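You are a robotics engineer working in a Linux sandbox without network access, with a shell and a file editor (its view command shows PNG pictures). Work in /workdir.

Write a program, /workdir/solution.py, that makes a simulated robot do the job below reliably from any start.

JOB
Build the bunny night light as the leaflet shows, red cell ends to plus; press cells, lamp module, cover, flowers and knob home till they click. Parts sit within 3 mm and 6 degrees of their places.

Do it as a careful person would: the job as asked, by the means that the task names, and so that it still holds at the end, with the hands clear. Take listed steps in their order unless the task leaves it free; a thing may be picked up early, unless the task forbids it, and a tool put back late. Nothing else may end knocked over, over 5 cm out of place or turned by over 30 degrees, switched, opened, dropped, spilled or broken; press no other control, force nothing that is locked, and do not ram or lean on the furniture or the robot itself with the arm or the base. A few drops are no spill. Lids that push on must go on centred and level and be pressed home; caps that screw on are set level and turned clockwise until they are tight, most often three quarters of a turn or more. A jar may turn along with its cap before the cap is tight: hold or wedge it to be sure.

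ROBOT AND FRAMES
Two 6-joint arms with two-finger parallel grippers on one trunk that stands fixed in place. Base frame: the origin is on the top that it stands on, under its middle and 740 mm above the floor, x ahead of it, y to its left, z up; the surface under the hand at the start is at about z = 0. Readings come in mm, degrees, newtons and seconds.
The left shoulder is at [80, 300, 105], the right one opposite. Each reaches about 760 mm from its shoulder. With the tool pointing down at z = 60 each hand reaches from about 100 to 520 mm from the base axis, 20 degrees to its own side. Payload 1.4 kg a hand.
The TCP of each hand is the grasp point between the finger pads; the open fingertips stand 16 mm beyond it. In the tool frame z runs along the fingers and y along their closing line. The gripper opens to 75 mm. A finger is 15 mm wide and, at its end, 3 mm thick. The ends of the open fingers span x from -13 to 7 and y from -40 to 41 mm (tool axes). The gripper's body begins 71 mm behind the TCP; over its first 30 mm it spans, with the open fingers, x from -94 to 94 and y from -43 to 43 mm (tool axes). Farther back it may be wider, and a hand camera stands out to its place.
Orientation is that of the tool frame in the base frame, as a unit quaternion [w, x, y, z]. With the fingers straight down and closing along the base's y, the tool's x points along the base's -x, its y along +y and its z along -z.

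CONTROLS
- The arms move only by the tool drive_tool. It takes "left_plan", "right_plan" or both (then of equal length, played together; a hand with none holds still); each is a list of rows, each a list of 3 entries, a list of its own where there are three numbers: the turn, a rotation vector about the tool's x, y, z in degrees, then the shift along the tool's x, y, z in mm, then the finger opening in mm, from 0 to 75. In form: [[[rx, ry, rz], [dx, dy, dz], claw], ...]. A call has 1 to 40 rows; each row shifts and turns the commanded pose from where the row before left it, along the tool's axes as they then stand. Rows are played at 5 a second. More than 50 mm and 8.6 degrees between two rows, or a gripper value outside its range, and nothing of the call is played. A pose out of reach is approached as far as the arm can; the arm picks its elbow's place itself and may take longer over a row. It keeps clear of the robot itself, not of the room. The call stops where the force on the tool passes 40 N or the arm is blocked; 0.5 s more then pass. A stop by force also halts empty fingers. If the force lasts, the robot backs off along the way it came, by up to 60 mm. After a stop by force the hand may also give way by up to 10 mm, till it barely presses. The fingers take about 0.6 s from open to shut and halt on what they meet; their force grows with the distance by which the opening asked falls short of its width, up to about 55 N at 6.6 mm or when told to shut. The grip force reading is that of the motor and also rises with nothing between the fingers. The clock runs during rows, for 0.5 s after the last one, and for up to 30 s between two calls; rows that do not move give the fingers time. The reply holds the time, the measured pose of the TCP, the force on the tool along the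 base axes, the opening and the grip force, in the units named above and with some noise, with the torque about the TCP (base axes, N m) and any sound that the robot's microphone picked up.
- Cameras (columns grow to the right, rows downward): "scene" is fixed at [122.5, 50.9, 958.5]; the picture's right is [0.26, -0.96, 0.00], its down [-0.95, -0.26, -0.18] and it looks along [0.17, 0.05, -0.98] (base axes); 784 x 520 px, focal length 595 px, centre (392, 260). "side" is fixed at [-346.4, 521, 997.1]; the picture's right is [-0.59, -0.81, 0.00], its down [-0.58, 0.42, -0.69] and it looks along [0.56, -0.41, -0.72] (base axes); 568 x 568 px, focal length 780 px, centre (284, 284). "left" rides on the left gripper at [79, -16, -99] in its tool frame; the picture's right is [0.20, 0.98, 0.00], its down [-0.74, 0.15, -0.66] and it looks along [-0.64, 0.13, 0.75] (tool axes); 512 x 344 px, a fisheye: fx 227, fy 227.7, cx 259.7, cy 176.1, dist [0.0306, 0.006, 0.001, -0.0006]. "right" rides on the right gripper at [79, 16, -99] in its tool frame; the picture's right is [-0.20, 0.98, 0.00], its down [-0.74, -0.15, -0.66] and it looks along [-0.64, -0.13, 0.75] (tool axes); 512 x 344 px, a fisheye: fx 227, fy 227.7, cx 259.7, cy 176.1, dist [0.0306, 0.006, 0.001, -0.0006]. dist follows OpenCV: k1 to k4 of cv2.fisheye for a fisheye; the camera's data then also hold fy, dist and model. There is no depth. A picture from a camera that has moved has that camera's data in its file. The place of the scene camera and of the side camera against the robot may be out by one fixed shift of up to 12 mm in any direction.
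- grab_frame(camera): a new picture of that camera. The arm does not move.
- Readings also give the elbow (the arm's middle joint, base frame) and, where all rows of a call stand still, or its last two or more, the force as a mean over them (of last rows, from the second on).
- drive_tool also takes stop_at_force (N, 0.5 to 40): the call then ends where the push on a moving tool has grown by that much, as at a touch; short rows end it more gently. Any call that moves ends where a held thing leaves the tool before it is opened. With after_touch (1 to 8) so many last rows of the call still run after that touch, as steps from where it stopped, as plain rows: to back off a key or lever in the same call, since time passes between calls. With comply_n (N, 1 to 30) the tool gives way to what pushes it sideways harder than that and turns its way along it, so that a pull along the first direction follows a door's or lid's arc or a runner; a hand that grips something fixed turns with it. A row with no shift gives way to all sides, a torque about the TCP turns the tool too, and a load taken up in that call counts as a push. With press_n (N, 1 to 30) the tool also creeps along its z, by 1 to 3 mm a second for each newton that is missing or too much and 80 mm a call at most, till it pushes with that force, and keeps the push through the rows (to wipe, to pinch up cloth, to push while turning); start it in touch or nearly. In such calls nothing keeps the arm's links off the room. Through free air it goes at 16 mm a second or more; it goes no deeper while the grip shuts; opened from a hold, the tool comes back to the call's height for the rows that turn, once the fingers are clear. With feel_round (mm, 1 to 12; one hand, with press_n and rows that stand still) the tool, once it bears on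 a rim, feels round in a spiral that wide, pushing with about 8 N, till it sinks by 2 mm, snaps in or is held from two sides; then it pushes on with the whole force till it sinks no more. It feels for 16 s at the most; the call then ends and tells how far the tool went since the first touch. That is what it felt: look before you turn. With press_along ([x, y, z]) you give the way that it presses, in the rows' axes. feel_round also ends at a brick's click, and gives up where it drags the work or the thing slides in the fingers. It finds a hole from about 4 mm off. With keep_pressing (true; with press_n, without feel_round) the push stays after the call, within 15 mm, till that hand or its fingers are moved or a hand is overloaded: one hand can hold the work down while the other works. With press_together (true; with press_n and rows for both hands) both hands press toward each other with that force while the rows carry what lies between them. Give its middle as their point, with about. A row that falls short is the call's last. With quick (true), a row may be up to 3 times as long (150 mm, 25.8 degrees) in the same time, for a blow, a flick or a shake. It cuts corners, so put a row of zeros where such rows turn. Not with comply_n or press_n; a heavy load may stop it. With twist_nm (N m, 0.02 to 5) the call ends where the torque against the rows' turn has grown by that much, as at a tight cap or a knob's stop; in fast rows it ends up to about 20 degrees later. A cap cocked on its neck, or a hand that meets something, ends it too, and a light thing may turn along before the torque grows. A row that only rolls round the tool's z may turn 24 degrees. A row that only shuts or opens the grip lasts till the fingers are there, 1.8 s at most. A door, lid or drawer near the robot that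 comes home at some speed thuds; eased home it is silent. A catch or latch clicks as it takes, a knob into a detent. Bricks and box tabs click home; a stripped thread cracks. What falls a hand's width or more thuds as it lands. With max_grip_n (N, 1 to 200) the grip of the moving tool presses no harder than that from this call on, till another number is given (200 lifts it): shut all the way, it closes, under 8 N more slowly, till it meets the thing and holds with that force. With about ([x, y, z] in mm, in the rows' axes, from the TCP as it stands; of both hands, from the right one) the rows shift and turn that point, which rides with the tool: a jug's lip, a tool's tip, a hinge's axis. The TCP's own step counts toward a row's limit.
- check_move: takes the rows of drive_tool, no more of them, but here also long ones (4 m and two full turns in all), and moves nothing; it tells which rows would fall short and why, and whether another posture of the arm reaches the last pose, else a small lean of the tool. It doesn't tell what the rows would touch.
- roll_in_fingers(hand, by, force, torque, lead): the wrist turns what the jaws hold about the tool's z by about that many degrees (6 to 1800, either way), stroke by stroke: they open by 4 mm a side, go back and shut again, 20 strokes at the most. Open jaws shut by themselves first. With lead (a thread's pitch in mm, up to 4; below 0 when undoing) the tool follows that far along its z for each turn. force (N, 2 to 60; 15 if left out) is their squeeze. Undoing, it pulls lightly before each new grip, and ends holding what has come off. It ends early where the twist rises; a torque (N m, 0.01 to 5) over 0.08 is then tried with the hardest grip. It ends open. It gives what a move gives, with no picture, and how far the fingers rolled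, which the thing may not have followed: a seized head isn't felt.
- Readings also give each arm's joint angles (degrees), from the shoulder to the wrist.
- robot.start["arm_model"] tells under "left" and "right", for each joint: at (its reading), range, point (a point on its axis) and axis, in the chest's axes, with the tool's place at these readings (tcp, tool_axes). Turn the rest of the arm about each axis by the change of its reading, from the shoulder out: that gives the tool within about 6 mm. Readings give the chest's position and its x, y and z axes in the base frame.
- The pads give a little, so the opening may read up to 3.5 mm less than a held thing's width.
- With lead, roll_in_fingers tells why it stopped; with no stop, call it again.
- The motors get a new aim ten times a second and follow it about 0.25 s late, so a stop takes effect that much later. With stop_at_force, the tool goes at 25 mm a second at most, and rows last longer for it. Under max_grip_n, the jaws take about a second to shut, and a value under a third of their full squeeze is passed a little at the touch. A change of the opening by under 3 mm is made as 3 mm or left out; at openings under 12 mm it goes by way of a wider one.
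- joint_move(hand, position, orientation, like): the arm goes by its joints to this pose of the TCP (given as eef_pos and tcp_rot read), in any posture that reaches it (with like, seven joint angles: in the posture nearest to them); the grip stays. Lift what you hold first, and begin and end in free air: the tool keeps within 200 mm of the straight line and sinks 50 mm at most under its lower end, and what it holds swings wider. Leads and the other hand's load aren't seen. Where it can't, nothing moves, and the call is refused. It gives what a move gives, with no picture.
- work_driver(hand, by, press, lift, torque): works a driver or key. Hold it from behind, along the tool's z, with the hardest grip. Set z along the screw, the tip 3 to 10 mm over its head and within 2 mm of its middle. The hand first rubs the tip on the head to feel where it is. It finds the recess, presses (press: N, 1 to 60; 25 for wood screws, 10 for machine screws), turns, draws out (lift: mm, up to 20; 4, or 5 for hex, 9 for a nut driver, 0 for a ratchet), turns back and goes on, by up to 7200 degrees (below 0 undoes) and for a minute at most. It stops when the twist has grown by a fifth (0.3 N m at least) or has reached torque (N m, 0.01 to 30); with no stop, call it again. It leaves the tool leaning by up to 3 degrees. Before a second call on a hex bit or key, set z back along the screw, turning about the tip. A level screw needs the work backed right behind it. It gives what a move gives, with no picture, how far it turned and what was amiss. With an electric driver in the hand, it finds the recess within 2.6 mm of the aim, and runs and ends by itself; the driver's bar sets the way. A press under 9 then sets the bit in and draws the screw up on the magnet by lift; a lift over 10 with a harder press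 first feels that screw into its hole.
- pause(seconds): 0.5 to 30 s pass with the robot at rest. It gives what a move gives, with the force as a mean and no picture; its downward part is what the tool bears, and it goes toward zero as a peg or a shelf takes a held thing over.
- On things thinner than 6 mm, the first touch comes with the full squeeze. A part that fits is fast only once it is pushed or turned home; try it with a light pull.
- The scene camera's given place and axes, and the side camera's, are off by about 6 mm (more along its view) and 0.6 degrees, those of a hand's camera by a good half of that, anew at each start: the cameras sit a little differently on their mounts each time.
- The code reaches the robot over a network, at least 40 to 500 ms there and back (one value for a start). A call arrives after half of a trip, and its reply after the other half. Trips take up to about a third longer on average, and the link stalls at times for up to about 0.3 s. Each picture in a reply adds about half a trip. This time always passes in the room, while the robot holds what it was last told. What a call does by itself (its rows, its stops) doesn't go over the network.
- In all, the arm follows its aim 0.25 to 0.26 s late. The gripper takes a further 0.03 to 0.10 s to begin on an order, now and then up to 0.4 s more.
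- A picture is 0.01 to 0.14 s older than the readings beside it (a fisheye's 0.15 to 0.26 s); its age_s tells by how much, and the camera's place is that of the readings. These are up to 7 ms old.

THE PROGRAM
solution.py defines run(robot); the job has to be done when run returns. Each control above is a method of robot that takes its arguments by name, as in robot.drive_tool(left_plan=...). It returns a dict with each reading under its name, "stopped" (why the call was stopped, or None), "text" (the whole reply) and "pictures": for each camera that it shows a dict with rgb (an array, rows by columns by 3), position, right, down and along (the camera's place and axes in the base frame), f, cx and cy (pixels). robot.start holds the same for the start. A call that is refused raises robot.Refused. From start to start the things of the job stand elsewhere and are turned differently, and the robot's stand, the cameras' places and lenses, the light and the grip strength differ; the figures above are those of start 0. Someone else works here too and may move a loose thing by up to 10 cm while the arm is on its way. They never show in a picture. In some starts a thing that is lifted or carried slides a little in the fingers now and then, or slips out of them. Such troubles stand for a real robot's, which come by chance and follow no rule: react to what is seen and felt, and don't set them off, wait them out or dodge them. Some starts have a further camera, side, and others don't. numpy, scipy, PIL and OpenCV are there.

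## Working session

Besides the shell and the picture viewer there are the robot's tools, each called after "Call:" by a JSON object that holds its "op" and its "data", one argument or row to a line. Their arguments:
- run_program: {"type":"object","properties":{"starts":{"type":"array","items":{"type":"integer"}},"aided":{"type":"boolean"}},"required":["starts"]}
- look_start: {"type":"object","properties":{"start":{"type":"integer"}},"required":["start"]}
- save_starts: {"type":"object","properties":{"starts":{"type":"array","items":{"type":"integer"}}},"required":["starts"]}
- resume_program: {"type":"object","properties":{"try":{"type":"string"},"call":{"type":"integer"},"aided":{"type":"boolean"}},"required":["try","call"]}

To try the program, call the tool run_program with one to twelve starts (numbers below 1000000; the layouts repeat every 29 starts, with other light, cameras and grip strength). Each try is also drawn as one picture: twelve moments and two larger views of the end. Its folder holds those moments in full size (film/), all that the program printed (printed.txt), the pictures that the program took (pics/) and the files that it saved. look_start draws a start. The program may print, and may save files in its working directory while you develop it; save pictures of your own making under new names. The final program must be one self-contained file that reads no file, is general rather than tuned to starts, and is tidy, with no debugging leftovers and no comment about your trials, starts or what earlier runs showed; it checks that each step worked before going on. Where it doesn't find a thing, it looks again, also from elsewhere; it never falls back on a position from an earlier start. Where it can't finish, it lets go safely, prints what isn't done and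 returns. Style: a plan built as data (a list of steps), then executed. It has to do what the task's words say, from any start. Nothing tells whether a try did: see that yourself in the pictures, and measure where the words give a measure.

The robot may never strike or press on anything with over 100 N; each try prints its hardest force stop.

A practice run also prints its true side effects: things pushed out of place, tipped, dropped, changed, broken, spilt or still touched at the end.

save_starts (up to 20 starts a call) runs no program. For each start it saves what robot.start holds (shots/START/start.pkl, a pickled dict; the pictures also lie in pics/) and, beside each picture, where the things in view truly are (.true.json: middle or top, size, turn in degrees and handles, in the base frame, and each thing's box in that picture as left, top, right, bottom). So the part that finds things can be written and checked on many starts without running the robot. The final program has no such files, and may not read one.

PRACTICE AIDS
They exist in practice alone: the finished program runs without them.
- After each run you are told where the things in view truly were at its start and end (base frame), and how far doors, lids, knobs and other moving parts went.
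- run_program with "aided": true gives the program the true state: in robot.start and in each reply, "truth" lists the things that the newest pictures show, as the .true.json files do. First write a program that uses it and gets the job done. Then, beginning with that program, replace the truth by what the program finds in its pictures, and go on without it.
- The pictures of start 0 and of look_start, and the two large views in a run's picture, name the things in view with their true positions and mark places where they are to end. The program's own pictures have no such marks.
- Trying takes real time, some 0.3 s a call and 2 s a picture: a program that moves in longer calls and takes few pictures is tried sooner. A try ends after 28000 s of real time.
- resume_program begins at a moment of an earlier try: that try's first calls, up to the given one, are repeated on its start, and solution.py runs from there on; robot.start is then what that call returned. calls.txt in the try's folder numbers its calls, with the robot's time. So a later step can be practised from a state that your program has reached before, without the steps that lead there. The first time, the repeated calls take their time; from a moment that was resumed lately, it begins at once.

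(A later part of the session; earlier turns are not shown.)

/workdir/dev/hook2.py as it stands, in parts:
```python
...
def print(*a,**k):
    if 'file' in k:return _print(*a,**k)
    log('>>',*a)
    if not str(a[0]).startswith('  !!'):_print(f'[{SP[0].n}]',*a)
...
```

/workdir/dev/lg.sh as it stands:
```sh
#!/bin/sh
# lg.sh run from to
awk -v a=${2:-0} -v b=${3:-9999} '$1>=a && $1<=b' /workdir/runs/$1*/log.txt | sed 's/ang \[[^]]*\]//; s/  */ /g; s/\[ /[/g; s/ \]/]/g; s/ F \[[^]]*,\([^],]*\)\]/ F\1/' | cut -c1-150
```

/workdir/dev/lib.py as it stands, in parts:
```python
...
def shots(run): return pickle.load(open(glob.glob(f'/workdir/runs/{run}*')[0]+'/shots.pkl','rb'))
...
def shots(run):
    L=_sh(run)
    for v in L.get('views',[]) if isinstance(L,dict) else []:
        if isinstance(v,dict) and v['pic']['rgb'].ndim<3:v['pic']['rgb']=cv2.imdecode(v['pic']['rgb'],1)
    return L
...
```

Call:
{"op": "run_program", "data": {
  "starts": [33,47],
  "aided": true
}}

```text
start 33: the program ran to its end; ended at 161 s after 60 calls; force stops 0; side effects: none; picture: runs/025_start33/film.png
truly, at the start (base frame, mm): night light base middle [333.0, 78.0, 29.0], turned -94.0 degrees; yellow diffuser middle [367.0, -181.0, 27.0], turned -91.0 degrees; hollow bunny shade middle [287.0, 230.0, 47.0], turned -41.0 degrees; battery cell middle [292.0, -77.0, 16.0], turned -93.0 degrees; battery cell middle [336.0, -79.0, 16.0], turned -93.0 degrees; lamp module middle [302.0, -173.0, 25.0], turned -93.0 degrees; green lamp cover middle [482.0, 384.0, 30.0], turned -1.0 degrees; wooden dimmer knob middle [387.0, -117.0, 18.0], turned -93.0 degrees; pink flower peg middle [445.0, -79.0, 16.0], turned -93.0 degrees; pink flower peg middle [442.0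, -134.0, 16.0], turned -93.0 degrees; pink flower peg middle [439.0, -189.0, 16.0], turned -93.0 degrees; night light cover board middle [398.0, 306.0, 5.0], turned -89.0 degrees; night light fittings board middle [364.0, -136.0, 6.0], turned -93.0 degrees; night light leaflet middle [648.0, -5.0, 133.0], turned -86.0 degrees
truly, at the end (base frame, mm): night light base middle [333.0, 78.0, 29.0], turned -94.0 degrees; yellow diffuser middle [367.0, -181.0, 27.0], turned -91.0 degrees; hollow bunny shade middle [287.0, 230.0, 47.0], turned -41.0 degrees; battery cell middle [239.0, -106.0, 12.0], turned -10.0 degrees; battery cell middle [356.0, 71.0, 28.0], turned 40.0 degrees; lamp module middle [303.0, -173.0, 25.0], turned -93.0 degrees; green lamp cover middle [482.0, 384.0, 30.0], turned -1.0 degrees; wooden dimmer knob middle [388.0, -117.0, 18.0], turned -93.0 degrees; pink flower peg middle [446.0, -80.0, 16.0], turned -93.0 degrees; pink flower peg middle [443.0, -135.0, 16.0], turned -93.0 degrees; pink flower peg middle [440.0, -190.0, 16.0], turned -93.0 degrees; night light cover board middle [398.0, 306.0, 5.0], turned -89.0 degrees; night light fittings board middle [365.0, -136.0, 6.0], turned -93.0 degrees
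[16] first cell: DROPPED cell
[25] first cell: DROPPED cell
[31] first cell: neither arm can bring the cell to its place
[35] first cell: neither arm can bring the cell to its place
[39] first cell: neither arm can bring the cell to its place
[43] first cell: neither arm can bring the cell to its place
[47] first cell: neither arm can bring the cell to its place
[51] first cell: neither arm can bring the cell to its place
[55] first cell: neither arm can bring the cell to its place
[59] first cell: neither arm can bring the cell to its place
[60] Not done: first cell, second cell, lamp module, cover, first flower, second flower, third flower, knob, diffuser, bunny

start 47: the program ran to its end; ended at 236 s after 94 calls; force stops 0; side effects: none; picture: runs/025_start47/film.png
truly, at the start (base frame, mm): night light base middle [271.0, 1.0, 29.0], turned 171.0 degrees; yellow diffuser middle [397.0, -247.0, 27.0], turned -79.0 degrees; hollow bunny shade middle [197.0, 175.0, 43.0], turned 68.0 degrees; battery cell middle [302.0, -161.0, 16.0], turned -80.0 degrees; battery cell middle [346.0, -154.0, 16.0], turned -80.0 degrees; lamp module middle [333.0, -252.0, 25.0], turned -80.0 degrees; green lamp cover middle [373.0, 208.0, 32.0], turned -30.0 degrees; wooden dimmer knob middle [403.0, -180.0, 18.0], turned -80.0 degrees; pink flower peg middle [452.0, -131.0, 16.0], turned -80.0 degrees; pink flower peg middle [461.0, -185.0, 16.0], turned -80.0 degrees; pink flower peg middle [470.0, -239.0, 16.0], turned -80.0 degrees; night light fittings board middle [385.0, -203.0, 6.0], turned -80.0 degrees; night light cover board middle [344.0, 208.0, 5.0], turned -86.0 degrees; night light leaflet middle [619.0, 10.0, 133.0], turned -87.0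 degrees
truly, at the end (base frame, mm): night light base middle [272.0, 1.0, 29.0], turned 171.0 degrees; yellow diffuser middle [398.0, -247.0, 27.0], turned -79.0 degrees; hollow bunny shade middle [197.0, 175.0, 43.0], turned 68.0 degrees; battery cell middle [267.0, -29.0, 25.0], turned 172.0 degrees; battery cell middle [268.0, -76.0, 7.0], turned -162.0 degrees; lamp module middle [333.0, -252.0, 25.0], turned -80.0 degrees; green lamp cover middle [373.0, 208.0, 32.0], turned -30.0 degrees; wooden dimmer knob middle [404.0, -180.0, 18.0], turned -80.0 degrees; pink flower peg middle [453.0, -131.0, 16.0], turned -80.0 degrees; pink flower peg middle [462.0, -185.0, 16.0], turned -81.0 degrees; pink flower peg middle [471.0, -239.0, 16.0], turned -81.0 degrees; night light cover board middle [344.0, 208.0, 5.0], turned -86.0 degrees; night light fittings board middle [386.0, -203.0, 6.0], turned -81.0 degrees
[12] first cell: DROPPED cell
[22] first cell: DROPPED cell
[55] second cell: the fingers did not close on the cell
[61] second cell: neither arm can bring the cell to its place
[65] second cell: neither arm can bring the cell to its place
[69] second cell: neither arm can bring the cell to its place
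[73] second cell: neither arm can bring the cell to its place
[77] second cell: neither arm can bring the cell to its place
[81] second cell: neither arm can bring the cell to its place
[85] second cell: neither arm can bring the cell to its place
[89] second cell: neither arm can bring the cell to its place
[93] second cell: neither arm can bring the cell to its place
[94] Not done: second cell, lamp module, cover, first flower, second flower, third flower, knob, diffuser, bunny
```

```bash
cd /workdir && dev/lg.sh 025_start33 16 36 | cut -c1-125; echo;  dev/lg.sh 025_start47 12 66 | grep -v " rest \|held" | cut -c1-125; cd dev; python - <<'EOF'
from lib import *
print(len(shots('025_start33')['views']),len(shots('025_start47')['views']))
EOF
```

```text
 16 47.0 >> first cell: DROPPED cell
 18 49.7 PICK left effort 18 tool [-0. -0.2 -1.] cell [338.7 -80.5 15.9] y-93 t0 TRUE [336 -79 16] y-93 t0
 20 54.0 look#5 l j [0.3 0.3 -0.3] fitt99 base100 cell89 flow79 flow77 flow81 diff100 knob80 
 22 57.2 look#6 l j [0.3 0.2 -0.2] fitt99 base100 cell81 flow82 flow83 knob86 
 24 59.8 picked w 12.6 grip err [0.6 -0.1 3.2 0.3 0.4 -0.1]
 24 59.8 INSERT base [336.2 76.4 28.9] y-95 t0 TRUE [333 78 29] y-94 t0
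 25 64.2 >> first cell: DROPPED cell
 29 74.3 scene#7 fitt95 mat99 base89 cove98 lamp90 flow82 flow88 flow87 diff97 knob94 bunn91
 29 74.3 find cell [240.9 -106.7 11.9] y-11 t11 TRUE [239 -106 12] y-10 t156 seen 1.00
 29 74.3 find cell [357.8 70.3 30.8] y46 t5 TRUE [356 71 28] y40 t10 seen 0.87
 31 87.7 look#8 r j [0.5 1.2 0.9] fitt96 mat100 base77 cove81 lamp88 flow82 flow76 flow74 diff100 knob92 bunn6 cell91 cell89 
 31 87.7 >> first cell: neither arm can bring the cell to its place
 35 98.0 look#9 r j [-0. -0.1 0.] fitt99 mat100 base82 cove79 lamp85 flow68 flow80 flow71 diff100 knob92 bunn22 cell96 cell86
 35 98.0 >> first cell: neither arm can bring the cell to its place

 12 45.4 >> first cell: DROPPED cell
 14 48.8 PICK right effort 8 tool [0. -0. -1.] cell [303.3 -159.8 15.8] y-80 t0 TRUE [302 -161 16] y-80 t0
 17 60.3 look#4 r j [-0.3 0.3 1.6] fitt100 cell89 lamp47 flow81 flow79 flow83 knob91 
 19 64.1 look#5 r j [0.1 -0.3 0.1] fitt100 cell84 flow84 flow77 flow73 knob96 
 21 67.6 picked w 12.8 grip err [-0.5 0. -0.4 -0.1 -0. 0.1]
 21 67.6 INSERT base [271.2 3.1 29.] y171 t0 TRUE [271 1 29] y171 t0
 22 71.1 >> first cell: DROPPED cell
 26 78.5 scene#6 fitt96 mat100 base95 cove93 lamp92 flow90 flow93 flow86 diff95 knob89 bunn93
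 26 78.5 find cell [267.7 -75.5 20.8] y-156 t0 TRUE [270 -79 7] y-157 t121 seen 0.96
 26 78.5 find cell [271.3 -156. 15.8] y-70 t1 TRUE [272 -157 16] y-70 t117 seen 0.96
 26 78.5 PICK right effort 8 tool [0. -0. -1.] cell [271.3 -156. 15.8] y-70 t1 TRUE [272 -157 16] y-70 t117
 30 95.4 look#7 r j [-0.8 -1.3 0.4] fitt99 base50 flow58 flow77 knob89 cell36 cell63 
 32 99.4 look#8 r j [0.2 0.5 0.1] fitt99 flow77 knob85 cell72 
 34 102.7 picked w 12.8 grip err [1.3 -0. -0. 0.1 -0.1 0.7]
 34 102.7 INSERT base [271.6 3. 29.] y171 t0 TRUE [271 1 29] y171 t0
 45 132.4 >> !! 45 132.4 ['heard: snap']
 45 132.4 press True off [1.8 -0.6 -1.5] F 9.2 w 12.8
 48 138.3 DONE cell [266.8 -27.9 25.2] y171 t0 TRUE [267 -30 25] y172 t112 | base [271.7 2.7 29.1] y171 t0 TRUE [271 1 29] y1
 48 138.3 PICK right effort 3 tool [0. 0. -1.] cell [268. -76. 20.8] y-156 t0 TRUE [270 -79 7] y-157 t121
 50 142.8 look#12 r j [-0.3 0.1 0.] fitt96 mat88 base81 cove85 lamp83 flow66 diff88 knob100 bunn33 cell18 
 50 142.8 find cell [268.4 -76.6 11.4] y-155 t3 TRUE [270 -79 7] y-157 t121 seen 0.76
 52 146.8 look#13 r j [-0.3 -0.2 0.1] fitt98 mat88 base76 cove91 lamp83 flow80 diff100 knob96 cell69 
 54 150.7 look#14 r j [-0.3 -0. 0.5] fitt95 mat95 base75 cove93 lamp83 flow77 diff85 knob100 cell79 
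 55 152.9 >> second cell: the fingers did not close on the cell
 59 161.3 scene#15 fitt99 mat100 base91 cove93 lamp91 flow98 flow93 flow88 diff92 knob92 bunn93
 59 161.3 find cell [268.5 -75. 6.8] y-162 t0 TRUE [268 -76 7] y-162 t113 seen 0.94
 61 169.7 look#16 r j [-1. 0. 0.9] fitt98 mat99 base88 cove99 lamp91 flow62 diff89 knob85 cell84 
 61 169.7 >> second cell: neither arm can bring the cell to its place
 65 177.4 look#17 r j [-0.8 1.2 -0.1] fitt100 mat98 base89 cove94 lamp93 flow72 diff92 knob95 bunn83 cell87 
 65 177.4 >> second cell: neither arm can bring the cell to its place
16 25
```

```bash
cd /workdir; ls; wc -l src/*; cat mk.sh; ls runs | tail -20
```

```text
__pycache__
dev
mk.sh
pics
runs
shots
solution.py
src
start0
  207 src/a_geom.py
  162 src/b_models.py
  282 src/c_vision.py
   82 src/d_chain.py
  195 src/e_arm.py
  335 src/f_bench.py
  160 src/g_ways.py
  360 src/h_skills.py
   36 src/i_plan.py
 1819 total
#!/bin/sh
cd /workdir; cat src/*.py "$@" > solution.py; python -m py_compile solution.py
014_start0
015_start13
015_start24
016_start1
016_start3
017_start7
018_start7
019_start7
020_start7
021_start42
021_start50
022_start40
022_start79
023_start79
024_start38
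024_start43
024_start45
024_start79
025_start33
025_start47
```

```bash
cd /workdir; cat src/a_geom.py src/b_models.py
```

```text
import copy
import functools
import itertools
from dataclasses import dataclass

import cv2
import numpy as np
from scipy.spatial import ConvexHull

# ----------------------------------------------------------------------------
# Geometry. Poses are 4x4 matrices; lengths are in mm, angles in degrees.
# ----------------------------------------------------------------------------

UP = np.array([0.0, 0.0, 1.0])


def norm(v):
    return float(np.linalg.norm(v))


def unit(v):
    v = np.asarray(v, float)
    return v / np.maximum(np.linalg.norm(v, axis=-1, keepdims=True), 1e-12)


def wrap(angle, period=360.0):
    return (angle + period / 2) % period - period / 2


def rot(vector):
    """The rotation matrix of a rotation vector."""
    return cv2.Rodrigues(np.radians(np.asarray(vector, float)))[0]


def rotvec(R):
    """The rotation vector of a rotation matrix."""
    v = np.array([R[2, 1] - R[1, 2], R[0, 2] - R[2, 0], R[1, 0] - R[0, 1]]) / 2
    s, c = norm(v), (np.trace(R[:3, :3]) - 1) / 2
    if s < 1e-4 and c < 0:
        return np.degrees(cv2.Rodrigues(np.ascontiguousarray(R[:3, :3]))[0].ravel())
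    return np.degrees(v * (np.arctan2(s, c) / s if s > 1e-9 else 1.0))


def pose(p=(0, 0, 0), R=None):
    T = np.eye(4)
    T[:3, 3] = p
    if R is not None:
        T[:3, :3] = R
    return T


def shift(x=0.0, y=0.0, z=0.0):
    return pose((x, y, z))


def turn(x=0.0, y=0.0, z=0.0):
    return pose(R=rot((x, y, z)))


def inv(T):
    return pose(-T[:3, :3].T @ T[:3, 3], T[:3, :3].T)


def apply(T, points):
    if T.ndim > 2:
        return points @ np.swapaxes(T[..., :3, :3], -1, -2) + T[..., None, :3, 3]
    return np.asarray(points, float) @ T[:3, :3].T + T[:3, 3]


def nudge(T, d):
    """T shifted by d[:3] and turned about its own origin by d[3:], both along the base axes."""
    moved = np.array(T, float)
    moved[..., :3, 3] += d[:3]
    moved[..., :3, :3] = rot(d[3:]) @ T[..., :3, :3]
    return moved


def gap(A, B):
    """The nudge that takes A to B."""
    return np.r_[B[:3, 3] - A[:3, 3], rotvec(B[:3, :3] @ A[:3, :3].T)]


def lever(offset):
    """The matrix that turns a nudge about one point into the same nudge about a point this far from it."""
    matrix = np.eye(6)
    matrix[:3, 3:] = np.radians(np.cross(np.eye(3), offset)).T
    return matrix


def yaw_of(T):
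    return float(np.degrees(np.arctan2(T[1, 0] - T[0, 1], T[0, 0] + T[1, 1])))


def tilt_of(T):
    return float(np.degrees(np.arccos(np.clip(T[2, 2], -1, 1))))


def fallen(T):
    return tilt_of(T) > 35


def upward(T):
    """The direction nearest to straight up that is square to a pose's y axis."""
    return unit(UP - T[2, 1] * T[:3, 1])


def from_quaternion(q):
    w, v = q[0], np.array(q[1:], float)
    return rot(unit(v) * 2 * np.degrees(np.arctan2(norm(v), w)))


# ----------------------------------------------------------------------------
# Shapes: every thing is a set of coloured convex solids.
# ----------------------------------------------------------------------------

def box(x, y, z):
    return np.array(list(itertools.product(x, y, z)), float)


def lathe(profile, x=0.0, y=0.0, n=24):
    """A solid of revolution about z, from (radius, height) pairs."""
    a = np.arange(n) * 2 * np.pi / n
    grow = 1 + (np.pi / n) ** 2 / 3
    return np.vstack([np.c_[x + grow * r * np.cos(a), y + grow * r * np.sin(a), np.full(n, z)]
                      for r, z in profile])


def rod(r, z0, z1, x=0.0, y=0.0, n=24):
    return lathe([(r, z0), (r, z1)], x, y, n)


def slab(hx, hy, r, z0, z1):
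    """A plate with rounded corners."""
    a = np.radians(np.linspace(0, 90, 6))
    return np.array([(sx * (hx - r + r * np.cos(t)), sy * (hy - r + r * np.sin(t)), z)
                     for sx in (-1, 1) for sy in (-1, 1) for t in a for z in (z0, z1)])


def egg(centre, radii, lean=(0, 0, 0), n=160):
    k = np.arange(n) + 0.5
    z, a = 1 - 2 * k / n, k * np.pi * (3 - 5 ** 0.5)
    ball = np.c_[np.sqrt(1 - z * z) * np.cos(a), np.sqrt(1 - z * z) * np.sin(a), z] * (1 + 2.0 / n)
    return ball * radii @ rot(lean).T + centre


def stroke(a, b, width, z0, z1):
    """A flat bar from a to b."""
    a, b = np.array(a, float), np.array(b, float)
    side = unit([a[1] - b[1], b[0] - a[0]]) * width / 2
    return np.array([(*(p + s * side), z) for p in (a, b) for s in (-1, 1) for z in (z0, z1)])


class Shape:
    """Convex solids, each given as (corner points, colour); a colour of None only hides what is behind."""

    def __init__(self, solids, plain=False):
        self.plain = plain  # its shading shows no edges
        self.solids, ends, faces, owner = [], [], [], []
        for k, (points, colour) in enumerate(solids):
            hull = ConvexHull(points)
            planes = hull.equations[np.unique(hull.equations.round(4), axis=0, return_index=True)[1]]
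            centre = (points.min(0) + points.max(0)) / 2
            self.solids.append((planes, centre, np.linalg.norm(points - centre, axis=1).max(), colour))
            i, j = np.nonzero(hull.neighbors > np.arange(len(hull.simplices))[:, None])
            pair = np.stack([hull.equations[i], hull.equations[hull.neighbors[i, j]]], 1)
            real = (pair[:, 0, :3] * pair[:, 1, :3]).sum(1) < 1 - 1e-7
            ends.append(points[np.c_[hull.simplices[i, (j + 1) % 3], hull.simplices[i, (j + 2) % 3]]][real])
            faces.append(pair[real])
            owner.append(np.full(real.sum(), k))
        self.ends, self.faces, self.owner = np.vstack(ends), np.vstack(faces), np.concatenate(owner)
        self.sharp = (self.faces[:, 0, :3] * self.faces[:, 1, :3]).sum(1) < 0.6
        self.points = np.vstack([points for points, _ in solids])

    def outline(self, eye, step):
        """Points, tangents and solids of the edges that face the eye, `step` radians apart."""
        front = self.faces[..., :3] @ eye + self.faces[..., 3] > 0
        keep = (front[:, 0] != front[:, 1]) | (front[:, 0] & self.sharp)
        a, b = self.ends[keep, 0], self.ends[keep, 1]
        length = np.linalg.norm(unit(b - eye) - unit(a - eye), axis=1) + 1e-12
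        total = np.cumsum(length)
        s = np.arange(step / 2, total[-1], step)
        i = np.searchsorted(total, s)
        return b[i] + (a - b)[i] * ((total[i] - s) / length[i])[:, None], unit(b - a)[i], self.owner[keep][i]

    def cast(self, eye, rays):
        """For each ray: the distance to the first solid that it meets, that solid, and its normal there."""
        depth, which, normal = np.full(len(rays), np.inf), np.full(len(rays), -1), np.zeros((len(rays), 3))
        for k, (planes, centre, radius, _) in enumerate(self.solids):
            along = rays @ (centre - eye)
            near = np.nonzero((norm(centre - eye) ** 2 - along ** 2 < radius ** 2) & (along > -radius))[0]
            if not len(near):
                continue
            slope = rays[near] @ planes[:, :3].T
            t = -(planes[:, :3] @ eye + planes[:, 3]) / np.where(slope == 0, 1e-12, slope)
            entries = np.where(slope < 0, t, -np.inf)
            face = entries.argmax(1)
            t_in = entries[np.arange(len(near)), face]
            hit = (t_in > 0) & (t_in < np.where(slope < 0, np.inf, t).min(1)) & (t_in < depth[near])
            depth[near[hit]], which[near[hit]], normal[near[hit]] = t_in[hit], k, planes[face[hit], :3]
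        return depth, which, normal

    def from_above(self, T, places):
        """With the shape at T: the height of its top over each place (-inf beside it), and the solid there."""
        eye = T[:3, 3] + 1e5 * UP
        rays = unit(np.c_[places.reshape(-1, 2), np.zeros(places.size // 2)] - eye)
        depth, which, _ = self.cast(apply(inv(T), eye), rays @ T[:3, :3])
        return (eye[2] + depth * rays[:, 2]).reshape(places.shape[:-1]), which.reshape(places.shape[:-1])


# ----------------------------------------------------------------------------
# The kit. A thing's origin is the middle of the face that it stands on.
# ----------------------------------------------------------------------------

WHITE, BLACK, STEEL, WOOD = (220, 220, 219), (52, 55, 60), (190, 190, 194), (190, 165, 127)
RED, BLUE, PINK, GOLD = (205, 62, 58), (75, 105, 145), (220, 141, 172), (222, 190, 100)
GREEN, DARK_GREEN, STALK, SHADOW = (92, 138, 86), (35, 100, 57), (25, 60, 22), (12, 26, 5)

PLATE = 14.0  # the height of the base's plate
DECK = 32.0  # the height of the cover's top
NECK = 45.5  # and of its neck
BOARD = 9.0  # the height of the boards that the parts come on
HOLDERS = (31.0, -31.0)
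SHAFT = (48.0, -34.2)
FLOWER_HOLES = ((-52.0, -36.1), (-19.0, -43.2), (14.0, -43.2))


def base_solids():
    solids = []
    for y in HOLDERS:
        wide = (y - 10.4, y + 10.4)
        solids += [(box((-29.8, 29.8), wide, (0, 4)), BLACK), (box((-48.9, -39.9), (y - 1.1, y + 1.1), (0, 0.2)), BLACK)]
        for s in (-1, 1):
            solids.append((box((s * 26.05, s * 29.8), wide, (0, 16)), BLACK))
            solids += [(box((s * 16.2, s * 21.9), (y + t * 7.6, y + t * 10.25), (0, 11)), BLACK) for t in (-1, 1)]
    for x, y in ((44.5, 31.1), (36.9, -46.75)):
        solids += [(box((x - a, x + a), (y - b, y + b), (0, 0.2)), RED) for a, b in ((4.5, 1.1), (1.1, 4.5))]
    solids += [(stroke((-34.15, 0), end, 1.3, 0.5, 0.8), BLACK) for end in ((-30.3, 25), (-30.3, -25), (-12, 0))]
    solids += [(stroke((37.2, 20), (36.2, -18), 1.3, 0.5, 0.8), RED),
               (box((-12.8, 12.8), (-9.3, 9.3), (0, 9.7)), BLACK),
               (box((-6.7, 6.7), (-6.7, 6.7), (0, 11.6)) + (*SHAFT, 0), BLUE),
               (rod(2.8, 11.6, 44, *SHAFT, n=12), STEEL),
               (slab(75, 60, 16, -PLATE, 0), WHITE)]
    return [(points + (0, 0, PLATE), colour) for points, colour in solids]


def cover_solids():
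    holes = [(rod(3.4, DECK, DECK + 0.05, x, y, 16), SHADOW) for x, y in FLOWER_HOLES]
    return holes + [(rod(5.6, DECK, DECK + 0.05, *SHAFT, n=16), SHADOW), (slab(74, 59, 14.4, 0, DECK), GREEN),
                    (rod(19.7, DECK, NECK), GREEN), (rod(13.65, NECK, NECK + 0.05), SHADOW)]


def cell_solids():
    parts = ((6.8, -24.8, 8.9, 24, BLACK), (6.8, 8.9, 23.7, 24, RED), (2.6, 23.7, 25, 12, STEEL))
    return [(rod(r, a, b, n=n)[:, [2, 0, 1]] + (0, 0, 7), colour) for r, a, b, n, colour in parts]


def lamp_solids():
    return [(box((-13, 13), (-9.4, 9.4), (0, 2.4)), DARK_GREEN), (rod(8.1, 2.4, 29.8), WHITE),
            (egg((0, 0, 32.5), (5.0, 5.0, 5.7), n=100), GOLD)]


def flower_solids():
    petals = [(rod(4.2, 12.5, 19.5, 6.9 * np.cos(a), 6.9 * np.sin(a), 12), PINK) for a in np.arange(6) * np.pi / 3]
    return petals + [(rod(7, 12.5, 19.5, n=12), PINK), (lathe([(3.7, 19.5), (2.9, 21.4), (1.1, 22.7)], n=12), GOLD),
                     (rod(5.6, 0, 1.5, n=16), STALK), (rod(2.5, 1.5, 12.5, n=12), STALK)]


def knob_solids():
    return [(lathe([(10.9, 0), (10.9, 13.4), (9.6, 16.7)]), (210, 188, 150)), (rod(3.5, -0.05, 0, n=12), (90, 70, 45))]


def diffuser_solids():
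    return [(lathe([(12.9, 0), (12.9, 31.7), (11.3, 34.5)]), (215, 205, 130))]


def bunny_solids():
    """Its origin is the middle of the hollow in its sole."""
    body = np.vstack([egg((-3.3, 0.1, 13.1), (28.6, 22.2, 25.3), (-4, -27, 13), 200),
                      lathe([(1, 0)]) * (22.2, 18.2, 1) + (-2.7, 0, 0)])
    limbs = (((-26.1, -0.6, 39.4), (19.6, 17.9, 16.3), (0, -14, 4)),  # head
             ((19.9, 3.3, 17.6), (7.9, 8.0, 8.1), (0, 0, 0)),  # tail
             ((-11.2, -2.9, 62.2), (8.6, 6.5, 15.1), (1, -1, 9)),  # ears
             ((-6.5, 5.8, 58.8), (5.2, 8.4, 9.2), (7, 32, -23)),
             ((0.9, 2.2, 61.2), (7.6, 11.6, 2.0), (0, 34, 33)),
             ((-21.1, 13.3, 5.1), (13.2, 8.2, 8.3), (-2, -7, -8)),  # feet
             ((-20.1, -13.8, 4.2), (14.7, 9.2, 8.7), (-15, -2, 14)),
             ((-27.5, 7.1, 18.5), (8.0, 4.4, 4.4), (0, 0, 0)),  # paws
             ((-28.7, -10.0, 17.0), (7.4, 3.4, 5.0), (0, 0, 0)))
    fur = [body] + [egg(*limb, int(8 * max(limb[1]))) for limb in limbs]
    spots = (((-37.0, 12.5, 43.5), 2.5, (25, 25, 25)), ((-37.2, -13.7, 43.5), 2.5, (25, 25, 25)),
             ((-45.7, -1.1, 38.9), 2.0, (205, 95, 115)))
    return ([(np.maximum(points, (-np.inf, -np.inf, 0)), (200, 200, 200)) for points in fur]
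            + [(egg(centre, radius, n=30), colour) for centre, radius, colour in spots])


def finger_solids(opening):
    """Both fingers, in the tool's frame."""
    cuts = ((16, -5, 6, 0, 2.4), (-9.2, -27.5, 5.8, 0.6, 7.2), (-45, -54.4, 5.6, 2.2, 22.2))
    return [(np.vstack([box((far, near), (s * (opening / 2 + inner), s * (opening / 2 + outer)), (z,))
                        for z, far, near, inner, outer in pair]), (34, 34, 34))
            for s in (-1, 1) for pair in zip(cuts, cuts[1:])]


@dataclass(frozen=True)
class Pinch:
    """Where a thing can be held."""
    point: tuple  # between the pads
    width: float
    past: float = 5.0  # how far the fingertips go past that point
    sides: tuple = tuple(range(0, 360, 15))  # the turns that the hand may have
    rises: tuple = (0, 2.5)  # by how much the fingers may stay short
    makeshift: bool = False  # it will do for carrying the thing, not for fitting it

    @property
    def opening(self):
        return min(75.0, 1.2 * self.width + 16)

    @functools.lru_cache(maxsize=None)
    def hold(self, rise, side, lean):
        """The tool's pose in the thing's frame."""
        return shift(*self.point) @ turn(z=side) @ turn(y=180 - lean) @ shift(z=self.past - rise - 16)


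@dataclass(eq=False)
class Kind:
    """What is known of one kind of thing: how it looks, where it is held, and how it goes into its place."""
    name: str
    solids: list
    period: float = 360.0  # it is the same after this turn; 0: it is round
    plain: bool = False  # its shading shows no edges
    enough: float = 0.45  # it is there if this share of its edges is seen
    lying: tuple = ()  # the turns with which it lies when it has fallen over
    pegged: bool = False  # it stands only in a hole
    pinches: tuple = ()  # the best one first
    squeeze: float = 200.0
    clear: float = 0.0  # this far above its place it is free of the night light,
    entry: float = 0.0  # this far above it it meets its seat,
    sunk: float = 2.5  # and under this height it has found its way in
    dip: float = 0.0  # it goes in edge first, tilted by this much
    clicks: bool = True

    def spins(self):
        """The turns that leave it as it was."""
        return np.array([turn(z=angle) for angle in np.arange(0, 360, self.period or 30)])


MAT = Kind("cover board", [(slab(95, 120, 8, 0, BOARD), WOOD)], period=180, enough=0.55)
TRAY = Kind("fittings board", [(slab(100, 110, 8, 0, BOARD), WOOD)], period=180, enough=0.55)
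BOARDS = (MAT, TRAY)
LEAFLET = Kind("leaflet", [(apply(shift(y=-76) @ turn(x=60), box((-211, 211), (0, 306), (0, 1))), (190, 190, 190))], plain=True)
BASE = Kind("base", base_solids(), enough=0.55)
CELL = Kind("cell", cell_solids(), pinches=(Pinch((0, 0, 7), 13.5, 4.5, (0, 180)),), clear=20, entry=8, sunk=7.5)
LAMP = Kind("lamp module", lamp_solids(), period=180, lying=((92.5, 0, 0), (0, 99.5, 0)), pegged=True,
            pinches=(Pinch((0, 0, 20), 15.5, 6),), clear=12, entry=7, sunk=9)
COVER = Kind("cover", cover_solids(), enough=0.55, pinches=(Pinch((0, 0, 39), 39.5),), clear=56, entry=7, sunk=6)
FLOWER = Kind("flower", flower_solids(), period=60, lying=((67, 0, 0), (180, 0, 0)), pegged=True,
              pinches=(*(Pinch((0, 0, 16), 21, 7, tuple(range(first, 360, 60))) for first in (0, 30)),
                       Pinch((0, 0, 1), 11, makeshift=True)),
              clear=12, entry=7, sunk=8.5)
KNOB = Kind("knob", knob_solids(), period=0, enough=0.38, lying=((90, 0, 0), (180, 0, 0)),
            pinches=(Pinch((0, 0, 10), 21.5),), clear=16, entry=11, sunk=8.6)
DIFFUSER = Kind("diffuser", diffuser_solids(), period=0, plain=True, enough=0.38, lying=((90, 0, 0),),
                pinches=(Pinch((0, 0, 24), 25.5, 7),), squeeze=30, clear=22, entry=13.5, dip=12, clicks=False)
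FLANKS = (0, 15, -15, 180, 195, 165)
BUNNY = Kind("bunny", bunny_solids(), plain=True, lying=((98, -12, 0), (-98, -12, 0)),
             pinches=(Pinch((-2, 0.2, 16), 44, 7, FLANKS, (0, 3, 6)), Pinch((-5, 0, 12), 61, 6, (90, -90), makeshift=True),
                      Pinch((-26, -0.6, 39.4), 36, 7, FLANKS, makeshift=True)),
             squeeze=22, clear=32, entry=21, clicks=False)
```

```bash
cd /workdir; cat src/f_bench.py
```

```text
# ----------------------------------------------------------------------------
# Finding things: their look from above is swept over the picture of the table.
# ----------------------------------------------------------------------------

AREA = np.array([[-60.0, -560.0], [720.0, 560.0]])  # the corners of the part of the table that matters


class Thing(Body):
    def __init__(self, kind):
        super().__init__(None, np.eye(4))
        self.kind, self.name, self.solids = kind, kind.name, []
        self.add(kind.solids, np.eye(4))
        self.deck = {MAT: BOARD, TRAY: BOARD, BASE: PLATE}.get(kind, 0.0)  # the height at which others can stand on it
        self.parts = []  # (thing, pose in this one's frame) of what has been fitted to it
        self.astray = False  # it has left the place where it was first seen
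        self.berth = None  # where it stood last, in the frame of the fittings board

    def add(self, solids, T):
        """Make these solids, at the pose T in its own frame, a part of the thing."""
        self.solids = self.solids + [(apply(T, points), colour) for points, colour in solids]
        self.shape = Shape(self.solids, self.kind.plain)
        self.outer = self.shape.points[ConvexHull(self.shape.points).vertices]
        self.middle = (self.outer.min(0) + self.outer.max(0)) / 2
        self.radius = np.linalg.norm(self.outer - self.middle, axis=1).max()

    @property
    def sighted(self):
        return self.edges >= 12 and self.seen > self.kind.enough

    @property
    def hidden(self):
        return self.edges < max(15, self.radius)

    @property
    def top(self):
        return apply(self.T, self.outer)[:, 2].max()

    def rests(self):
        """The poses in which it may be on level ground, about the origin."""
        yield np.eye(4)
        for vector in self.kind.lying:
            T = turn(*vector)
            yield shift(*-apply(T, self.middle)[:2], -apply(T, self.outer)[:, 2].min()) @ T

    def off(self, T):
        """How far, on average, the thing's outer points are from where they would be at the pose T."""
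        if not self.kind.period:
            T = T @ turn(z=yaw_of(inv(T) @ self.T))
        return float(np.linalg.norm(apply(T, self.outer) - apply(self.T, self.outer), axis=1).mean())

    def covers(self, places, margin=0.0):
        """Whether these places lie under the thing."""
        sides = ConvexHull(apply(self.T, self.outer)[:, :2]).equations
        return (places[..., :2] @ sides[:, :2].T + sides[:, 2]).max(-1) < margin


def disc(cells):
    return cv2.getStructuringElement(cv2.MORPH_ELLIPSE, (2 * cells + 1,) * 2)


def grown(mask, cells):
    return cv2.dilate(mask.astype(np.uint8), disc(cells)) > 0


def grain(image):
    """How strongly an image changes at each place, and twice the direction in which it does, as a complex number."""
    slope = np.gradient(np.atleast_3d(image), axis=0) + 1j * np.gradient(np.atleast_3d(image), axis=1)
    return (slope ** 2).sum(-1)


def guesses(view, thing, rest, level, others, count):
    """The poses, each `rest` turned and shifted, that best show the thing's colours and outline among the others."""
    radius = np.linalg.norm(apply(rest, thing.outer)[:, :2], axis=1).max()
    cell = float(np.clip(radius / 13, 1.5, 4))
    n = int(radius / cell) + 6
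    heights, which = thing.shape.from_above(rest, np.dstack(np.mgrid[-n:n + 1, -n:n + 1] * cell))
    grid = np.dstack(np.mgrid[60:AREA[1, 0]:cell, AREA[0, 1]:AREA[1, 1]:cell])
    tones = cv2.GaussianBlur(view.tones, (0, 0), max(0.3, 0.3 * cell * view.f[0] / view.T[2, 3]))
    explained = np.zeros(tones.shape[:2], np.uint8)
    for other in others:
        for pixel in Edges(view, other, others).pixels():
            cv2.circle(explained, pixel.round().astype(int).tolist(), 4, 1, -1)

    def at_height_of(mask):
        pixels = view.project(np.dstack([grid, np.full(grid.shape[:2], level + np.median(heights[mask]))]))
        shown = view.shows(pixels) & (sample(view.screened, pixels / 4)[..., 0] < 0.5)
        return sample(tones, pixels), shown, sample(explained, pixels, cv2.INTER_NEAREST)[..., 0] == 0

    def swept(image, kernel, yaw):
        kernel = cv2.warpAffine(np.float32(kernel), cv2.getRotationMatrix2D((n, n), yaw, 1), kernel.shape)
        return cv2.filter2D(np.float32(image), -1, kernel, borderType=cv2.BORDER_CONSTANT)

    layers = []
    for colour in sorted({solid[3] for solid in thing.shape.solids}):
        mask = np.isin(which, [k for k, solid in enumerate(thing.shape.solids) if solid[3] == colour])
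        if mask.sum() >= 6:
            seen, shown, _ = at_height_of(mask)
            around = grown(mask, 4) & ~grown(mask, 1)
            like = np.exp(-3 * unlike(seen, tone(np.array(colour, float)))) * shown
            layers.append((like, mask / mask.sum() - 0.5 * around / around.sum(), mask.sum() ** 0.25))
    seen, shown, new = at_height_of(grown(which < 0, 1) & (which >= 0))
    edges, rim = grain(seen) * shown * new, grain(cv2.GaussianBlur(np.float32(which >= 0), (0, 0), 0.8))
    edges, rim = edges / (np.abs(edges) + 0.04 ** 2), rim / np.abs(rim).sum()

    period = thing.kind.period if abs(rest[2, 2]) > 0.99 else 360
    yaws = np.linspace(0, period, int(period * np.radians(radius / cell) / 3) + 1, endpoint=False)
    scores = []
    for yaw in yaws:
        turned = rim * np.exp(2j * np.radians(yaw))
        outline = swept(edges.real, turned.real, yaw) + swept(edges.imag, turned.imag, yaw)
        colours = sum(w * np.log(np.maximum(swept(like, kernel, yaw), 0) + 0.03) for like, kernel, w in layers)
        scores.append(np.exp(colours / sum(w for _, _, w in layers)) * (np.maximum(outline, 0) + 0.1))
    scores, found = np.array(scores), []
    for other in others:
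        if thing.astray and other.deck:
            sights = view.project(np.dstack([grid, np.full(grid.shape[:2], level + apply(rest, thing.middle)[2])]))
            for part, seat in other.parts:
                if part.kind is thing.kind:
                    middle = apply(other.T @ seat, part.middle)
                    scores *= np.linalg.norm(view.on_level(sights, middle[2]) - middle, axis=-1) > 12
        elif (other.kind in BOARDS) == (thing.kind in BOARDS):
            scores *= ~other.covers(grid, 4)
    for _ in range(count):
        k, i, j = np.unravel_index(scores.argmax(), scores.shape)
        found.append((shift(*grid[i, j], level) @ turn(z=yaws[k]) @ rest, scores[k, i, j]))
        alike = np.abs(wrap(yaws - yaws[k], period or 360)) < 40
        scores[alike] *= np.linalg.norm(grid - grid[i, j], axis=-1) > 0.7 * radius
    return found


# ----------------------------------------------------------------------------
# The bench: where everything stands, kept up to date from the pictures.
# ----------------------------------------------------------------------------

SAME = np.eye(6)
FLAT = np.array([3.0, 3.0, 0.15, 0.1, 0.1, 7.0])  # the doubt about a thing that has been spotted on level ground
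VAGUE = np.array([40.0, 40.0, 0.15, 0.1, 0.1, 4.0])  # about a tall one
LYING = np.array([3.0, 3.0, 0.8, 4.0, 4.0, 8.0])  # about one that has fallen over
ASKEW = np.array([4.0, 4.0, 3.0, 8.0, 8.0, 8.0])  # about one that may lean
PERCHED = np.array([5.0, 5.0, 8.0, 11.0, 11.0, 8.0])  # and about one that has come down on the night light's parts
SLIDES = (([0.5, 0.2, 0.4, 0.3, 0.5, 0.5], 1.25),  # how a load may have moved between the pads, and how likely that is
          ([2.0, 0.3, 4.0, 0.5, 3.0, 1.5], 1.0),
          ([4.0, 0.5, 5.0, 2.0, 14.0, 3.0], 0.85))


class Bench:
    def __init__(self, robot):
        self.robot, self.belief, self.standing = robot, Belief(), []
        self.arms = {side: Arm(robot, side, self.belief) for side in ("left", "right")}
        self.cameras = {name: Offsets(self.belief, [9, 9, 10, 0.5, 0.5, 0.5])
                        for name in ("scene", "side") if name in robot.start["pictures"]}
        for side, arm in self.arms.items():
            arm.find_fingers(robot.start["pictures"][side])

    def stand(self, thing, T, spread):
        """From now on the thing stands at T, give or take this spread."""
        thing.T = T
        self.belief.loosen(thing, spread, keep=0)
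        if thing not in self.standing:
            self.standing.append(thing)

    def all(self, kind):
        return [thing for thing in self.standing if thing.kind is kind]

    def levels(self, places):
        """The height of the table, board or base at each place."""
        decks = [thing.deck * thing.covers(places) for thing in self.standing if thing.deck]
        return np.max(decks + [np.zeros(places.shape[:-1])], 0)

    def overview(self, camera):
        """Take a picture with a fixed camera, and update that camera and the things in view from it."""
        view = View(self.robot.grab_frame(camera=camera)["pictures"][camera])
        view.T = view.prior = nudge(view.T, self.cameras[camera].value)
        view.screens = [(Shape([(points, None) for points in arm.hull()]), inv(view.T)) for arm in self.arms.values()]
        view.terms = {self.cameras[camera]: SAME}
        self.register(view)
        return view

    def look(self, arm):
        """Take a picture with the hand's camera, and update the arm, its grip and the things in view from it."""
        view = arm.view()
        if arm.load:
            self.check_grip(arm, view)
            view.screens.append((Shape([(points, None) for points, _ in arm.load.solids]), inv(arm.mount) @ arm.grip))
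        self.register(view)
        return view

    def check_grip(self, arm, view):
        """See whether the load has slid or turned between the pads."""
        part, axes, outcomes = arm.load, np.kron(np.eye(2), arm.T[:3, :3]), []
        part.prior = arm.T @ arm.grip
        from_pads = lever(part.prior[:3, 3] - apply(arm.T, PADS)) @ axes
        for spread, favour in SLIDES:
            spread, part.T = from_pads @ np.diag(spread) ** 2 @ from_pads.T, part.prior
            edges = Edges(view, part, [part], view.spacing)
            if len(edges.points) >= 12:
                part.T = nudge(part.T, likeliest([edges], spread, part.T[:3, 3], 1000))
                fit(view, [part], [part], [part], spread, (2, 1.5, 1.5))
                if part.sighted:
                    outcomes.append((part.merit * favour, part.T))
        if outcomes:
            part.T = max(outcomes, key=lambda outcome: outcome[0])[1]
            if part.off(part.prior) > 1.0:
                arm.grip = inv(arm.T) @ part.T

    def register(self, view):
        """Fit the camera and all that stands in its view to the picture, and learn from that."""
        for thing in self.standing:
            thing.prior, thing.seen, thing.edges = thing.T, 0.0, 0
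            self.belief.loosen(thing, [0.1, 0.1, 0.01, 0.003, 0.003, 0.05])
        sets = [Edges(view, thing, self.standing, 2 * view.spacing) for thing in self.standing if thing.kind is not LEAFLET]
        sets = sorted((e for e in sets if len(e.points) >= 6), key=lambda e: -len(e.points))
        if not sets:
            return
        shown, eye = [e.body for e in sets], view.T[:3, 3]
        spread = self.belief.spread(self.belief.link([view.terms] + [{thing: SAME} for thing in shown]))
        relative = np.c_[-SAME, lever(eye - shown[0].T[:3, 3])]
        doubt = 2 * relative @ spread[:12, :12] @ relative.T + np.diag([1.5, 1.5, 1.0, 0.2, 0.2, 0.2]) ** 2
        view.T = nudge(view.T, -likeliest(sets, doubt, eye, int(np.clip(25 * np.trace(doubt[:3, :3]), 500, 5000))))
        fit(view, self.standing, shown, [view] + shown, spread, (4, 3, 2))
        for thing in shown:
            if not thing.sighted:
                thing.T = thing.prior
        self.learn(view, [thing for thing in shown if thing.sighted])

    def learn(self, view, things):
        """Finish the fit of the camera and these things, and take it into the belief."""
        if not things:
            view.T = view.prior
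            return
        link = self.belief.link([view.terms] + [{thing: SAME} for thing in things])
        information = fit(view, self.standing, things, [view] + things, self.belief.spread(link), (2, 1.5))
        change = np.concatenate([gap(x.prior, x.T) for x in [view] + things])
        for thing in things:
            thing.T = thing.prior
        self.belief.learn(link, change, information)
        for x in [view] + self.standing:
            x.prior = x.T

    def footings(self, view, thing, T):
        """The ways in which a thing that was spotted at T may stand there, as (pose, spread, favour)."""
        if thing.kind in BOARDS + (LEAFLET,):
            return [(T, FLAT if thing.kind in BOARDS else VAGUE, 1.0)]
        middle, ways = apply(T, thing.middle), []
        if not fallen(T):
            T = pose(middle) @ turn(z=yaw_of(T)) @ pose(-thing.middle)
        low, sight = apply(T, thing.outer)[:, 2].min(), middle - view.T[:3, 3]
        for level in sorted({0.0} | {other.deck for other in self.standing if other is not thing}):
            there = pose(sight / sight[2] * (level - low)) @ T
            on = self.levels(apply(there, thing.outer)) == level
            if on.any() or (thing.deck and not level):
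                ways.append((there, LYING if fallen(T) else FLAT, 1.0))
            if level and on.any() and not on.all() and not thing.deck:
                ways.append((there if fallen(T) else self.propped(thing, there, sight), ASKEW, 0.97))
            if level > BOARD and on.any():
                ways.append((pose(sight / sight[2] * 10) @ there, PERCHED, 0.93))
        return ways

    def propped(self, thing, T, sight):
        """How a thing that is seen along this line at T stands, with part of its sole on a board."""
        sole = np.linspace(0, thing.outer[thing.outer[:, 2] < 0.5], 12).reshape(-1, 3)
        middle, flat = apply(T, thing.middle), turn(z=yaw_of(T))
        for _ in range(3):
            ground = apply(T, sole)
            ground[:, 2] = self.levels(ground)
            if not 0 < np.ptp(ground[:, 2]) <= BOARD:
                break
            planes = ConvexHull(np.vstack([ground, ground - UP]), qhull_options="QJ").equations
            planes = planes[planes[:, 2] > 0.05]
            heights = -(planes[:, :2] @ middle[:2] + planes[:, 3]) / planes[:, 2]
            normal = planes[heights.argmin(), :3]
            tilt = min(np.degrees(np.arccos(min(normal[2], 1))), 18)
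            middle = middle + sight / sight[2] * (heights.min() + thing.middle[2] - middle[2])
            T = pose(middle, rot(unit(np.cross(UP, normal)) * tilt)) @ flat @ pose(-thing.middle)
        return T

    def reconsider(self, thing, view):
        """Where a thing fits the picture poorly, try the other ways in which it may stand there."""
        if thing.seen < 0.8:
            leaning = [(thing.T, ASKEW, 0.9)] if thing.astray or tilt_of(thing.T) > 1 else []
            self.choose(thing, view, self.footings(view, thing, thing.T) + leaning, 1.15 * thing.merit)
        if thing.kind is BUNNY and thing.seen < (0.8 if norm(thing.T[:3, 3] - view.T[:3, 3]) > 170 else 0.5):
            middle = apply(thing.T, thing.middle)
            turned = [pose(middle) @ turn(z=angle) @ pose(-middle) @ thing.T for angle in range(20, 360, 20)]
            self.choose(thing, view, [way for T in turned for way in self.footings(view, thing, T)], 1.08 * thing.merit)

    def tryout(self, view, thing, T, spread):
        """Fit the thing, which is about at T, to the picture; gives the pose that the camera has in that fit."""
        bodies = [other for other in self.standing if other is not thing] + [thing]
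        joint = np.zeros((12, 12))
        joint[:6, :6] = self.belief.spread(self.belief.link([view.terms]))
        about_middle = lever(T[:3, :3] @ -thing.middle)
        joint[6:, 6:] = about_middle @ np.diag(spread) ** 2 @ about_middle.T
        thing.T, thing.prior, thing.seen, thing.edges = T, T, 0.0, 0
        edges = Edges(view, thing, bodies, view.spacing)
        if len(edges.points) >= 12:
            thing.T = nudge(T, likeliest([edges], joint[6:, 6:], T[:3, 3], 1500))
            fit(view, bodies, [thing], [view, thing], joint, (3, 2, 1.5))
        camera, view.T = view.T, view.prior
        return camera

    def choose(self, thing, view, starts, least=0.0):
        """Stand the thing where it fits best, from one of these (pose, spread, favour), if that beats the least merit."""
        before, best = (thing.T, thing.seen, thing.edges), None
        for start, spread, favour in starts:
            camera = self.tryout(view, thing, start, spread)
            if thing.sighted and thing.seen > 0.5 and thing.merit * favour > least:
                least, best = thing.merit * favour, (start, spread, thing.T, camera)
        thing.T, thing.seen, thing.edges = before
        if best:
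            start, spread, T, view.T = best
            self.stand(thing, start, spread * (8, 8, 1, 1, 1, 2))
            thing.prior, thing.T = start, T
            if thing.kind is not LEAFLET:
                self.learn(view, [thing])
            view.T = view.prior
        return best is not None

    def find(self, thing, view):
        """Search the whole picture for the thing, and stand it where it is; tells whether it was there."""
        rests = thing.rests() if thing.astray or thing.kind is BUNNY else [np.eye(4)]
        others = [other for other in self.standing if other is not thing]
        level = 0 if thing.kind in BOARDS + (LEAFLET,) else BOARD / 2
        spotted = sorted((g for rest in rests for g in guesses(view, thing, rest, level, others, 4)), key=lambda g: -g[1])
        starts = [[], []]
        for T, score in spotted[:5]:
            if score > 0.02:
                ways = self.footings(view, thing, T)
                starts[int(score < 0.6 * spotted[0][1])] += [(T, spread, favour * score ** 0.3) for T, spread, favour in ways]
        found = any(self.choose(thing, view, some) for some in starts)
        if found and thing.kind is BUNNY:
            self.reconsider(thing, view)
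        return found
```

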